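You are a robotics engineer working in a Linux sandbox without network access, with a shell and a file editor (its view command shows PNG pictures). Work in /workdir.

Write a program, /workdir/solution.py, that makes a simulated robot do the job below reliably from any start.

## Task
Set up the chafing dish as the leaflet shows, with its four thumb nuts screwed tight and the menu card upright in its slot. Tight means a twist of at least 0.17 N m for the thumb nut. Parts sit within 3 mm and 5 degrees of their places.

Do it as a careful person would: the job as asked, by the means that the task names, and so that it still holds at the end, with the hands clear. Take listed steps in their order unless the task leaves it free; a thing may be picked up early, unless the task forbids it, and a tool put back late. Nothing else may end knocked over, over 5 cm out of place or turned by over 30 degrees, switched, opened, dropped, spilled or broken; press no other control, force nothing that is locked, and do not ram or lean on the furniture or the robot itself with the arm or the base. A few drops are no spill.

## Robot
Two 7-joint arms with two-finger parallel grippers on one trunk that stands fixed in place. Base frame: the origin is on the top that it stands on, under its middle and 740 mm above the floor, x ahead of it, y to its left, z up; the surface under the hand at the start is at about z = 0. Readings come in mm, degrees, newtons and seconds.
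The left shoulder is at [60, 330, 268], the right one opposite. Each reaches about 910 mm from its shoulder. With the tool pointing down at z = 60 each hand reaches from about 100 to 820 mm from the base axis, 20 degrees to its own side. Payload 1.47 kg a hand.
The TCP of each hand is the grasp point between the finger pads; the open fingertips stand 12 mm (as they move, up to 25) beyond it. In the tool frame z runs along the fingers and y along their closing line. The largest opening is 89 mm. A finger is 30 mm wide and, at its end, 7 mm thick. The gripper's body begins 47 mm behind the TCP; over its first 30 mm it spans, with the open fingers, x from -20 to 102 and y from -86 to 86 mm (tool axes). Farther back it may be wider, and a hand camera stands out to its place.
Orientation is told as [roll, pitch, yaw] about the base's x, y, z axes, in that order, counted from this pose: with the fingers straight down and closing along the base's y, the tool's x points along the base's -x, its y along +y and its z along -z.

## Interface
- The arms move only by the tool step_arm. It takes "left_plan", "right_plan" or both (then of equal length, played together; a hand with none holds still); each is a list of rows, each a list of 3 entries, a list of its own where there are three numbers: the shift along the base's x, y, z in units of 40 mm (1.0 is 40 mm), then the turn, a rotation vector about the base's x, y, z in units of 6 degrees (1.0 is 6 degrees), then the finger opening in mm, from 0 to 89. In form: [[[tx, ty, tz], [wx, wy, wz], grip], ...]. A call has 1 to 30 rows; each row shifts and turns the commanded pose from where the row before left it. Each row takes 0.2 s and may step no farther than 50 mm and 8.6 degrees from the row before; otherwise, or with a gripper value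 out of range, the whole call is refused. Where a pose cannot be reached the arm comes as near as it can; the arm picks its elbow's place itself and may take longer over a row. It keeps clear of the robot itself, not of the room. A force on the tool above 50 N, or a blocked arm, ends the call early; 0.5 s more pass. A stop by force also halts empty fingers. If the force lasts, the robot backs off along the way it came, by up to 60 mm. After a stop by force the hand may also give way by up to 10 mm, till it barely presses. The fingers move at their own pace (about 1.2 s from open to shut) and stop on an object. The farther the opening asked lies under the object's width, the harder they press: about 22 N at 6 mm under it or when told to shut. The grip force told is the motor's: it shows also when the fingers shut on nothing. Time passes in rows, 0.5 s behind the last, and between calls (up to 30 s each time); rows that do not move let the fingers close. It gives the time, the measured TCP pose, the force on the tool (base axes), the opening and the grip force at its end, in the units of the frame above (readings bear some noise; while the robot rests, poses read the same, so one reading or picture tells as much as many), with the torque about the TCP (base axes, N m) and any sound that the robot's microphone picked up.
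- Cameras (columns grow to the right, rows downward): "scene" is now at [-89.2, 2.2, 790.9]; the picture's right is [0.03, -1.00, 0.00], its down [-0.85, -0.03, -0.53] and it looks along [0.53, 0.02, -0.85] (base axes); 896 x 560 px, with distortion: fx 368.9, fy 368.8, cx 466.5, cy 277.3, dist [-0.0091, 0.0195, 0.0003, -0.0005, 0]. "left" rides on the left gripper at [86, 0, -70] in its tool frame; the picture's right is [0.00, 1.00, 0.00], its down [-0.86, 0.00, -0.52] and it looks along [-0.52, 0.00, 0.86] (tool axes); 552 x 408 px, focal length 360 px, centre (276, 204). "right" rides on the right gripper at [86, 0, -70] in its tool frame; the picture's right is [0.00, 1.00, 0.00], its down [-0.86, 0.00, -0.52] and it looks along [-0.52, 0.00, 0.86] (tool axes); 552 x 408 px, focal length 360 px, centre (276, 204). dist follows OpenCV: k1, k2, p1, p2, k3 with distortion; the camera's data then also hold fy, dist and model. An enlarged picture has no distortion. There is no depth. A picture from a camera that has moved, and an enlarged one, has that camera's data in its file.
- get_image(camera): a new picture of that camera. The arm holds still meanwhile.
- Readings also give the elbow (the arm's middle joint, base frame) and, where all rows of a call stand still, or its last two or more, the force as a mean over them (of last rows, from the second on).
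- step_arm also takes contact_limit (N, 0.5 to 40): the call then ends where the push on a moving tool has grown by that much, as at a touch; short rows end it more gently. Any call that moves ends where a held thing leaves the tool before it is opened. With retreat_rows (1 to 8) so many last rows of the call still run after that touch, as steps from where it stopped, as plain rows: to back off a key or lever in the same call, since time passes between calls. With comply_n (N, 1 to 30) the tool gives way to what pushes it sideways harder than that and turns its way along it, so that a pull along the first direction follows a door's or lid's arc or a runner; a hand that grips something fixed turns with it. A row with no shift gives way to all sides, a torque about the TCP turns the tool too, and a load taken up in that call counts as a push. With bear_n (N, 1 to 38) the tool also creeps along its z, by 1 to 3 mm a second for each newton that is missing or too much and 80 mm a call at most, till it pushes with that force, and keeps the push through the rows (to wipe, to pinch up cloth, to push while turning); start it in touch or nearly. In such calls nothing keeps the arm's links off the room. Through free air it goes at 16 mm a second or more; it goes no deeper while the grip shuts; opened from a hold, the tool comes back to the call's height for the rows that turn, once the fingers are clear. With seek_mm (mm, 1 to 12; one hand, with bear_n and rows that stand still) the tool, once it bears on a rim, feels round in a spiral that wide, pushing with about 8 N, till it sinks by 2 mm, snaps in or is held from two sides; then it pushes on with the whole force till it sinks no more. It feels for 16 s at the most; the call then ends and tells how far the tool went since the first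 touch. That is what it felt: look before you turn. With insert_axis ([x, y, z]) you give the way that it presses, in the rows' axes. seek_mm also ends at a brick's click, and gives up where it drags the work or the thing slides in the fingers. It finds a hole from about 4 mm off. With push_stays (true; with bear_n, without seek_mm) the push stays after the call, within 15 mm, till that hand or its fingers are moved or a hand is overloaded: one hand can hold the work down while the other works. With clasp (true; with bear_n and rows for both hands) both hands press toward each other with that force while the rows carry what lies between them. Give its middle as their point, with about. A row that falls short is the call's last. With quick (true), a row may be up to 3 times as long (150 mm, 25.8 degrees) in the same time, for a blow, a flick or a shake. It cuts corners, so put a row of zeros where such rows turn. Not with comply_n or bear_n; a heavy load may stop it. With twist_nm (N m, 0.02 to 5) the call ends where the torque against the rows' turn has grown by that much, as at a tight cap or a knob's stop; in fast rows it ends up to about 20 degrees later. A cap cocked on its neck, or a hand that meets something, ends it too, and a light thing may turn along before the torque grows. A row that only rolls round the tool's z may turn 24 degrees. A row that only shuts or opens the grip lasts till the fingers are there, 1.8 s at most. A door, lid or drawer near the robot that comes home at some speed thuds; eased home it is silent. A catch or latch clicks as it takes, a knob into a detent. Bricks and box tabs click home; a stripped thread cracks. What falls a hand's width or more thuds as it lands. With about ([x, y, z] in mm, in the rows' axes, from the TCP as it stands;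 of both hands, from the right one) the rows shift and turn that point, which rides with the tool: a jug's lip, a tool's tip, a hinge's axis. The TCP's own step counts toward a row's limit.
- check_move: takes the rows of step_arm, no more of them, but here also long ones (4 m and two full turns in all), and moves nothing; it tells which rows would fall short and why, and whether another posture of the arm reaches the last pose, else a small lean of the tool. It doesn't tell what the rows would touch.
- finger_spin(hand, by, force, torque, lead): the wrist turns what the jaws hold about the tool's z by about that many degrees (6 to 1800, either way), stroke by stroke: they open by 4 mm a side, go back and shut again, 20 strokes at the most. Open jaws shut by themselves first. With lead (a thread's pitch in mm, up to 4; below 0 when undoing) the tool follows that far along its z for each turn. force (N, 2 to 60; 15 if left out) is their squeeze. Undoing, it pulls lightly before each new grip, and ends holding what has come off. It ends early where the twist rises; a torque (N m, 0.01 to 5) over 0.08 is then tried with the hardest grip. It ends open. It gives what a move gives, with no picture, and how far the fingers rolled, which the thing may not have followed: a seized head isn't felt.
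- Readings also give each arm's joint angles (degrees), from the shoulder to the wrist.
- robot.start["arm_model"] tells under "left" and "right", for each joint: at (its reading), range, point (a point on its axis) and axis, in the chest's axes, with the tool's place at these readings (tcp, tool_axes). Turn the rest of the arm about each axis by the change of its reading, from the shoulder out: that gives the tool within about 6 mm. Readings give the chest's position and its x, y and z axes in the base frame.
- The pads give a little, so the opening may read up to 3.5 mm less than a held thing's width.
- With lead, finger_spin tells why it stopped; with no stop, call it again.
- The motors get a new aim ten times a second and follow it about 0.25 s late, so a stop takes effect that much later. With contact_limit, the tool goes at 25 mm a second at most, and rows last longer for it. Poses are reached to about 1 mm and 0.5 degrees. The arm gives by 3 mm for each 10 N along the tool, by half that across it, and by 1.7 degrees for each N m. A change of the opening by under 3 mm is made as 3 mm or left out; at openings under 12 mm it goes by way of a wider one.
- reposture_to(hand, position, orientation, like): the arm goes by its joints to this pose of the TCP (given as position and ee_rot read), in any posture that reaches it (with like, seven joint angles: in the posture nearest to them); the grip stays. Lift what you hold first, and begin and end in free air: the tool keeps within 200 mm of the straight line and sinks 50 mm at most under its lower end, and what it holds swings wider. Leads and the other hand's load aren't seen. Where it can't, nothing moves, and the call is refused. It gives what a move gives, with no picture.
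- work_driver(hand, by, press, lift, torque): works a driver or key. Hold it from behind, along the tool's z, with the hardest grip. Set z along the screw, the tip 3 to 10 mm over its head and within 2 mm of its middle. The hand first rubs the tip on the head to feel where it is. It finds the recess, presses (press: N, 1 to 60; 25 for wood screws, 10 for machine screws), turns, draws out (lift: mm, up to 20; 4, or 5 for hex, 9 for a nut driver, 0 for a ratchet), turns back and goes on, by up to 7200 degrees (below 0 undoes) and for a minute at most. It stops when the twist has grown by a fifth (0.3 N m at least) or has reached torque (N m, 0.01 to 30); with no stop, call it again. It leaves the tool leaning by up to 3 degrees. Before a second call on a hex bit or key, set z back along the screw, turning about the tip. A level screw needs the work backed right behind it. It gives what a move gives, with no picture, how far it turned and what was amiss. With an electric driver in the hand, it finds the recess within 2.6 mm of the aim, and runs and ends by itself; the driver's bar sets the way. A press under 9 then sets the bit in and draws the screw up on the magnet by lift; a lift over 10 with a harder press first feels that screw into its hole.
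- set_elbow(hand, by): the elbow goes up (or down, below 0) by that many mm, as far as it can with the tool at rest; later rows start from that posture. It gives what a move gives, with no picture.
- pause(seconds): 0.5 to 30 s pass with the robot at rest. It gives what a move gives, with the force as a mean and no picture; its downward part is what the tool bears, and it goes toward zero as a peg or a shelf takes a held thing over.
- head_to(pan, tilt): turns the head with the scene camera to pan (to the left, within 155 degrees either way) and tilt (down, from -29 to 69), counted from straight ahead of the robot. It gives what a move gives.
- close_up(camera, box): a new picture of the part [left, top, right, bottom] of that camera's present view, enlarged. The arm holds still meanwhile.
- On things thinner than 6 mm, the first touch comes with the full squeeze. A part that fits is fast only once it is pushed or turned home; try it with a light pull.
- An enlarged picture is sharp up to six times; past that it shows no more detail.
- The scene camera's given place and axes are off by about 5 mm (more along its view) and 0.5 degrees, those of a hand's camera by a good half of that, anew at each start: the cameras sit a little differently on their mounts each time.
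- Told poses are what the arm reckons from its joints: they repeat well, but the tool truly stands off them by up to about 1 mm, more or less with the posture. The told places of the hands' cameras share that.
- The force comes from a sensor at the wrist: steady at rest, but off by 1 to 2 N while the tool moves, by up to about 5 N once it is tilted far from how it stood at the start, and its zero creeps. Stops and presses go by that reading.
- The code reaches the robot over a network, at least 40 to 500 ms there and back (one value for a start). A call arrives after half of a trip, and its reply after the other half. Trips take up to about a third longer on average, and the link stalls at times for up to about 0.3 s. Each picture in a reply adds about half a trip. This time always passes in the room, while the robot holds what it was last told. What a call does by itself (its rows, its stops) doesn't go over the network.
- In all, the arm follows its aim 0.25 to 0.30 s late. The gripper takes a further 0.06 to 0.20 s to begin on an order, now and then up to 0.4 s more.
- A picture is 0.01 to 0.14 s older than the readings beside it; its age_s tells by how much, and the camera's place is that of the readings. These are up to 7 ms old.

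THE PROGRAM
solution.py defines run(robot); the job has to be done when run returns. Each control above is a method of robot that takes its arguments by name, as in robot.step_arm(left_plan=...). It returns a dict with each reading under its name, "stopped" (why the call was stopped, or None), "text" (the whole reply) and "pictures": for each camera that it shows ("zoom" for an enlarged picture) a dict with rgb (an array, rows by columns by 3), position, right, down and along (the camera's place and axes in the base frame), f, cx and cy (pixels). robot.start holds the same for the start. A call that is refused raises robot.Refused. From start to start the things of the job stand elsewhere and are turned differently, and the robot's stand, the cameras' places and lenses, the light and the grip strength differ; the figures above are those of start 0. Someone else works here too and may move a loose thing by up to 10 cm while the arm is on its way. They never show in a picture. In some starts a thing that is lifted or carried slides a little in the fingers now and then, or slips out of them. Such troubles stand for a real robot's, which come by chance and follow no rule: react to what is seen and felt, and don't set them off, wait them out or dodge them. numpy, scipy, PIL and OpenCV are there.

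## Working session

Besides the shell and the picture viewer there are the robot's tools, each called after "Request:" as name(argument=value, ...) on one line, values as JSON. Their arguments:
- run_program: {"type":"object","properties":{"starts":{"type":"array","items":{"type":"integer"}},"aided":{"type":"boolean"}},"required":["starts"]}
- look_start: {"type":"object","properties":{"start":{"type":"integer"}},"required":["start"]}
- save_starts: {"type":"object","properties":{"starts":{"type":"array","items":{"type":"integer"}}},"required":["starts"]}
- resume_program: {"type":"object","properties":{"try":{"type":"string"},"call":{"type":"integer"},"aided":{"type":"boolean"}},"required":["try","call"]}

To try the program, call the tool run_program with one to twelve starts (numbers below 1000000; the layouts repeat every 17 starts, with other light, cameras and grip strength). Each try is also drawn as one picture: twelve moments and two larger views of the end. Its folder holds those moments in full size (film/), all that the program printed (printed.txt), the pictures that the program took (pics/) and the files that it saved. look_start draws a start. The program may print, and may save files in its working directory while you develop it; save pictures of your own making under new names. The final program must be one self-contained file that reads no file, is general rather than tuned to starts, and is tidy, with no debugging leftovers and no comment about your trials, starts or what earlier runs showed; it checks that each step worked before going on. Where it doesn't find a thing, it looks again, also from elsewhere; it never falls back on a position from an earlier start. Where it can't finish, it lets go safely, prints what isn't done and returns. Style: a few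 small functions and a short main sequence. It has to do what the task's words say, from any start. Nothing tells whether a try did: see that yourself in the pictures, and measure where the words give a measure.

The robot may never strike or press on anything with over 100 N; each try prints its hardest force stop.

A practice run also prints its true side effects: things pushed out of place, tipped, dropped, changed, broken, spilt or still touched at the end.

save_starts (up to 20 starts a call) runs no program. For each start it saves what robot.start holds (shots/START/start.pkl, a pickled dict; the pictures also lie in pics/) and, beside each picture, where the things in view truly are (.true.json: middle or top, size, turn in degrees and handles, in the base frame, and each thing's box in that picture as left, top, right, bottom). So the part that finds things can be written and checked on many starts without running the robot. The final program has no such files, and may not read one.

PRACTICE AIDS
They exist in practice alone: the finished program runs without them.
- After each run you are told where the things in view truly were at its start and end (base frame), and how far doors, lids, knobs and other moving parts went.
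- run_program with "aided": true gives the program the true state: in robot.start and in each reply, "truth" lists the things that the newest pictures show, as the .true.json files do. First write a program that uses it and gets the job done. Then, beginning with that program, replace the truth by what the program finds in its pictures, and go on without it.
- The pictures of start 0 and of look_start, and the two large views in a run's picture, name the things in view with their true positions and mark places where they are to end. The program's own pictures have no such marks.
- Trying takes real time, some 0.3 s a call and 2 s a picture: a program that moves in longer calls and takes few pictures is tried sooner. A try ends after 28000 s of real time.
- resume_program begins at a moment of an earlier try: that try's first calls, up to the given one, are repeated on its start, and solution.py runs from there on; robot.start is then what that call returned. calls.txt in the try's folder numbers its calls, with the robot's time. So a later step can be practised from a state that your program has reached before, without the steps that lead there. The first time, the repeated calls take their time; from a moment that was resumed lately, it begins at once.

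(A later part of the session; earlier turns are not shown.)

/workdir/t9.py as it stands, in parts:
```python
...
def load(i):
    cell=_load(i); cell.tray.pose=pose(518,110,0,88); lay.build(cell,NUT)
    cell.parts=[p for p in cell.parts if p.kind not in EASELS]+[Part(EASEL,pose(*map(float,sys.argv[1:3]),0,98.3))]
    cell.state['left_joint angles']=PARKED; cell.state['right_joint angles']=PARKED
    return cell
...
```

View /workdir/runs/061_start334/film.png

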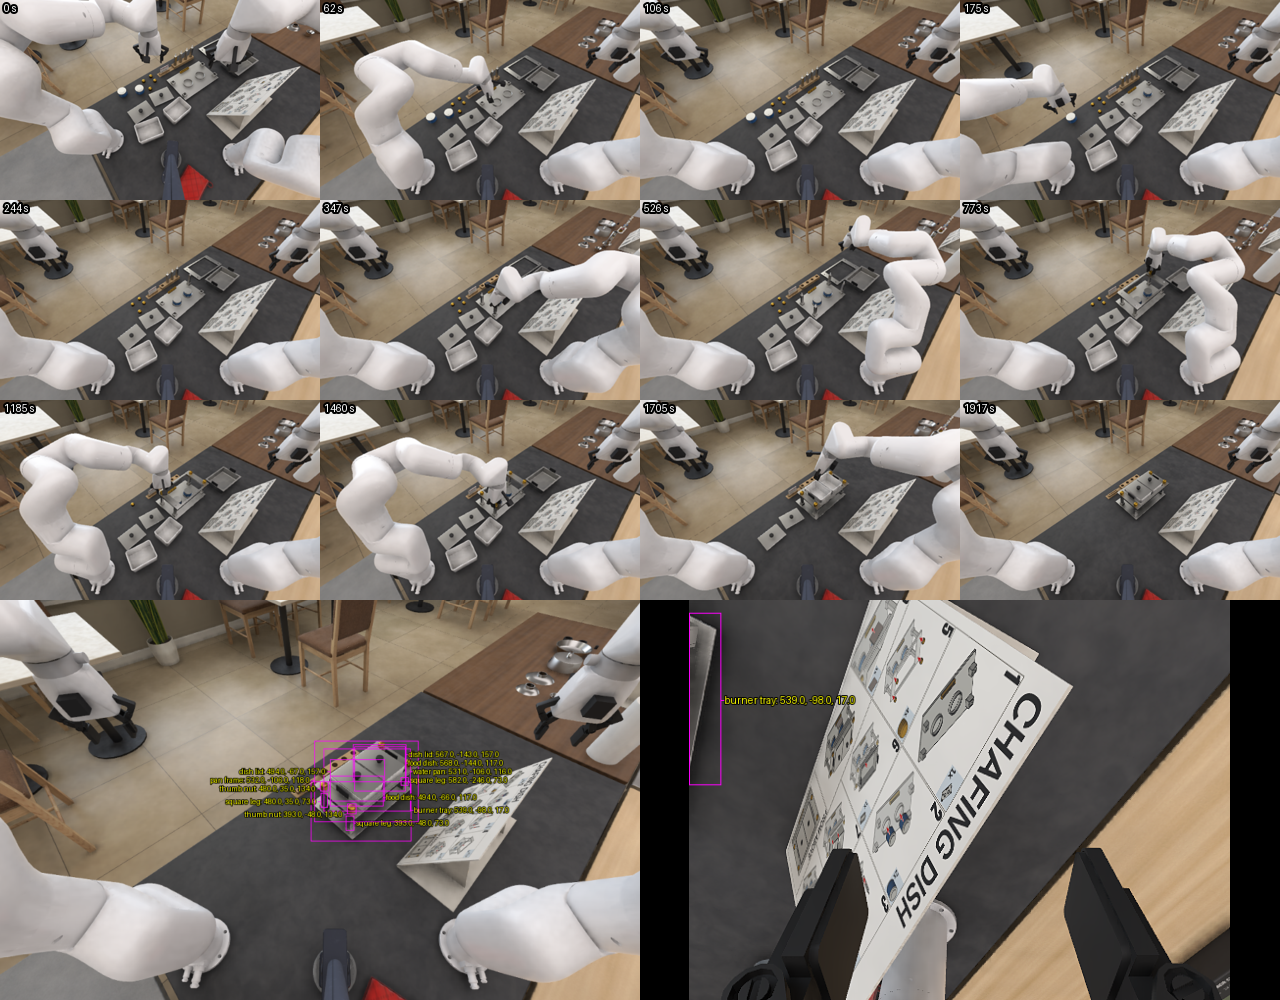

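```bash
cd /workdir && cat > fin.py <<'E'
import glob,os,json,cv2,numpy as np
def pics(run):
    calls=[l.split() for l in open(f'runs/{run}/calls.txt')]; pc=[int(c[0]) for c in calls if c[-1] in('close_up','get_image')]
    fs=sorted((f for f in glob.glob(f'runs/{run}/pics/*.png') if '/000_' not in f),key=lambda f:int(os.path.basename(f).split('_')[0]))
    return calls,dict(zip(pc,fs))
T={int(l.split()[0]):np.array(l.split()[12:14],float) for l in open('e061.txt')}
A,B=[],[]
for k in T:
    calls,F=pics(f'061_start{k}'); last=max(int(c[0]) for c in calls if c[-1]=='finger_spin')
    n=next(n for n in F if n>last and json.load(open(F[n][:-3]+'json'))['position'][2]>700); d=json.load(open(F[n][:-3]+'json'))
    p=np.r_[T[k],70]-d['position']; z=p@d['along']; u,v=int(d['cx']+d['f']*(p@d['right'])/z),int(d['cy']+d['f']*(p@d['down'])/z); r=int(215*d['f']/z)
    im=cv2.resize(cv2.imread(F[n])[max(0,v-r):v+r,u-r:u+r],(310,310),interpolation=cv2.INTER_CUBIC); cv2.putText(im,str(k),(4,18),0,.6,(0,255,255),2); A.append(im)
    n=max(n for n in F if json.load(open(F[n][:-3]+'json'))['position'][2]<700)
    im=cv2.resize(cv2.imread(F[n]),(310,230),interpolation=cv2.INTER_AREA); cv2.putText(im,str(k),(4,18),0,.6,(0,255,255),2); B.append(im)
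A.append(0*A[0]); B.append(0*B[0])
cv2.imwrite('v/a.png',np.vstack([np.hstack(A[:5]),np.hstack(A[5:]),np.hstack(B[:5]),np.hstack(B[5:])]))
E
python fin.py
```

```text
(no output)
```

View /workdir/v/a.png

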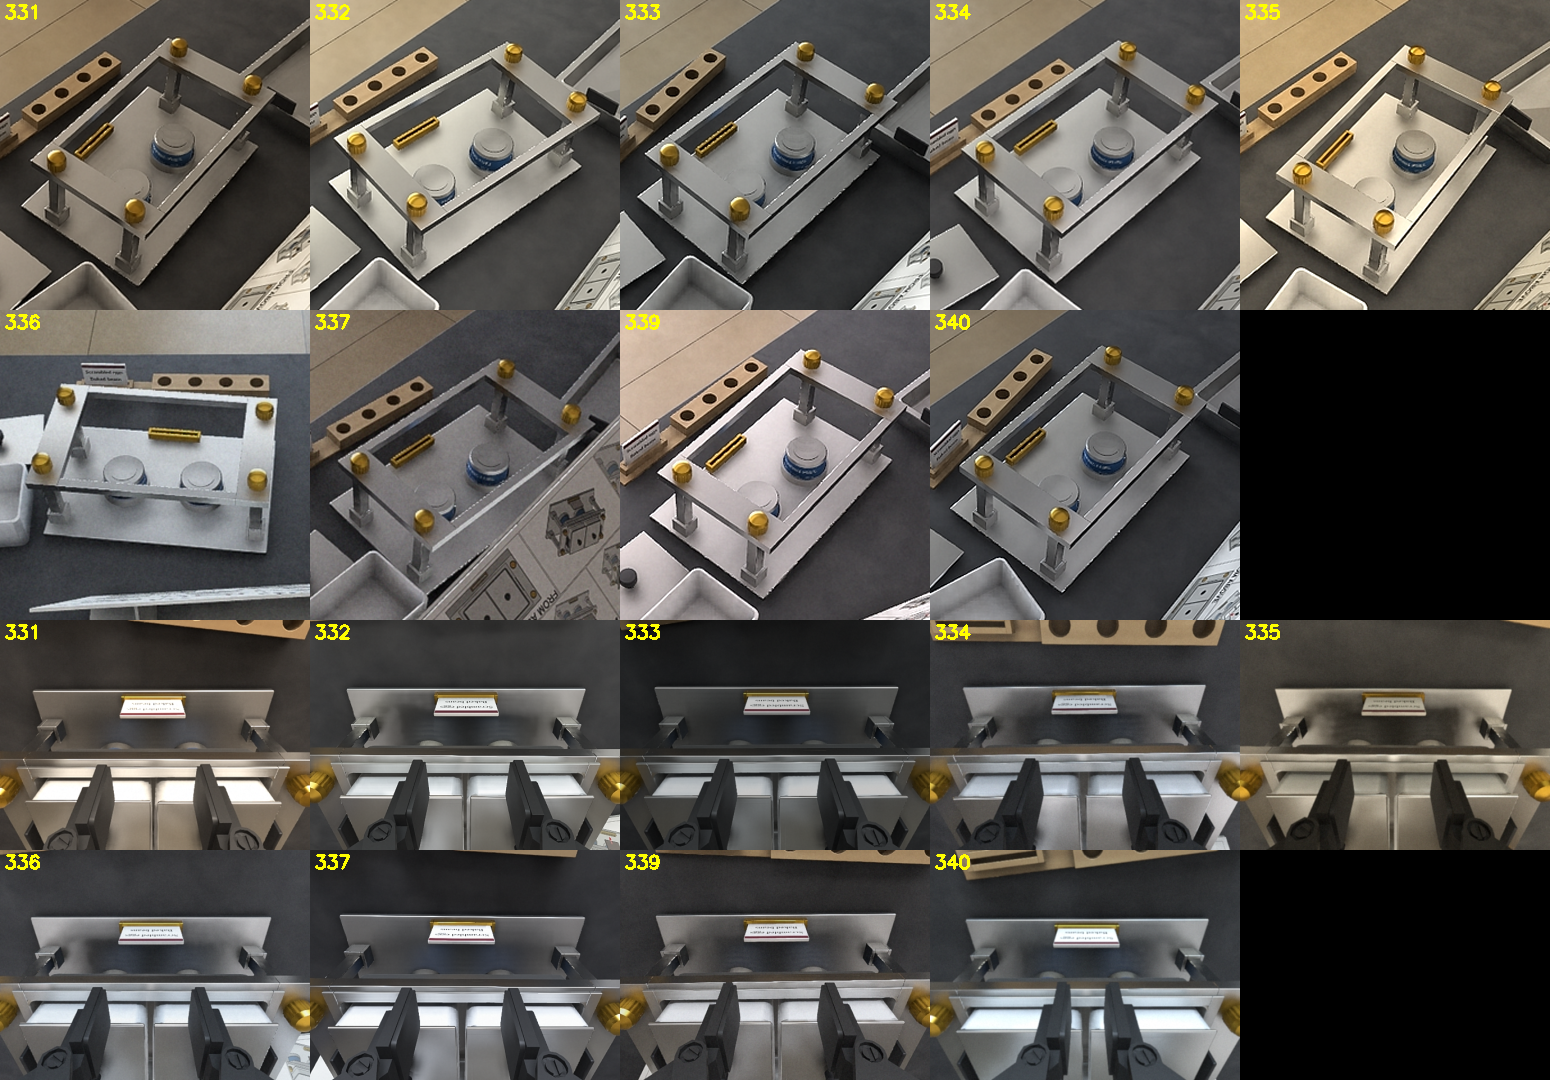

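View /workdir/runs/061_start338/film.png

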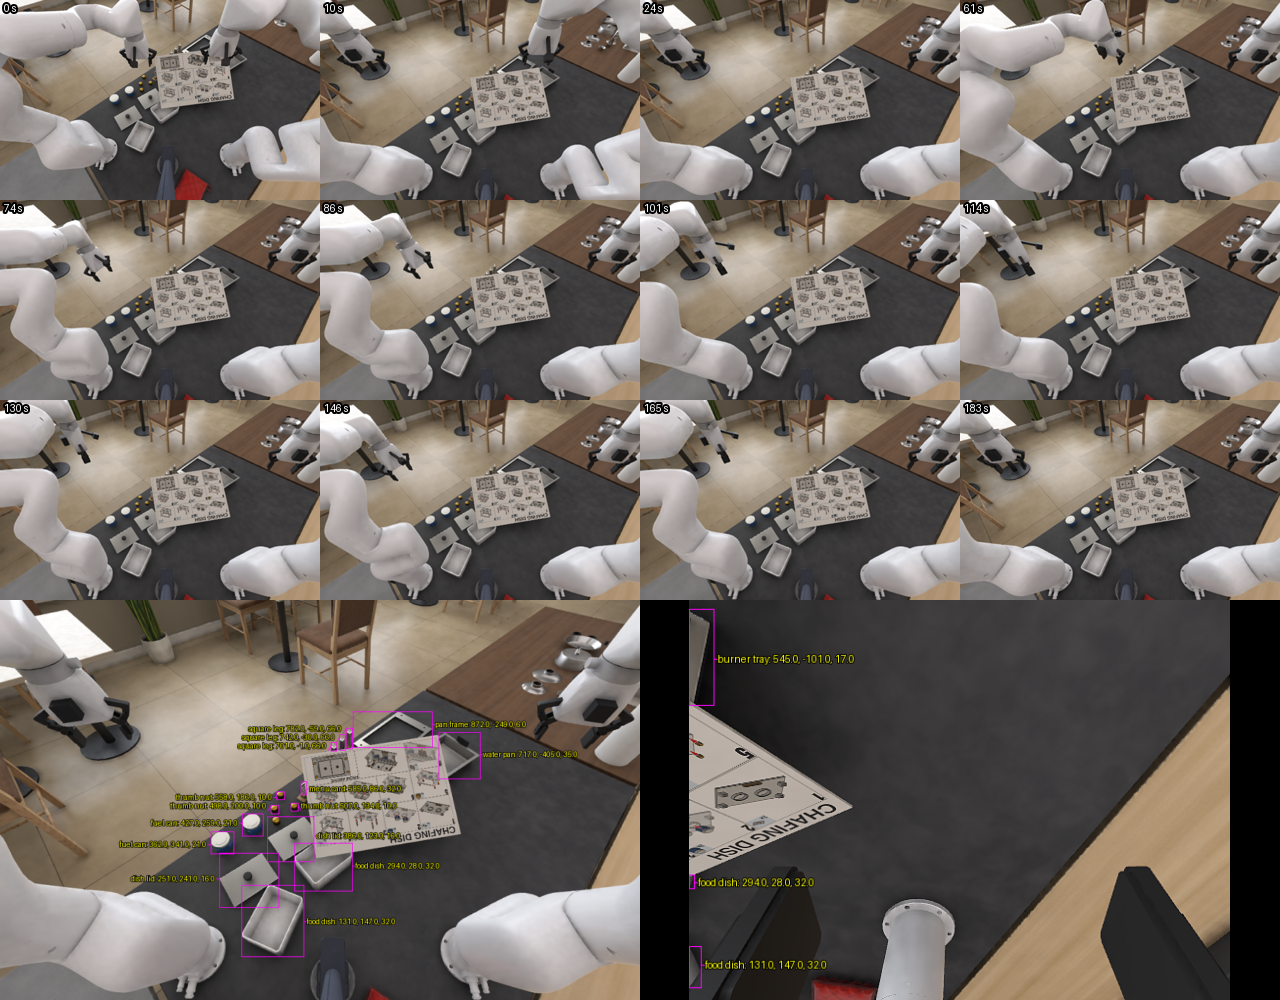

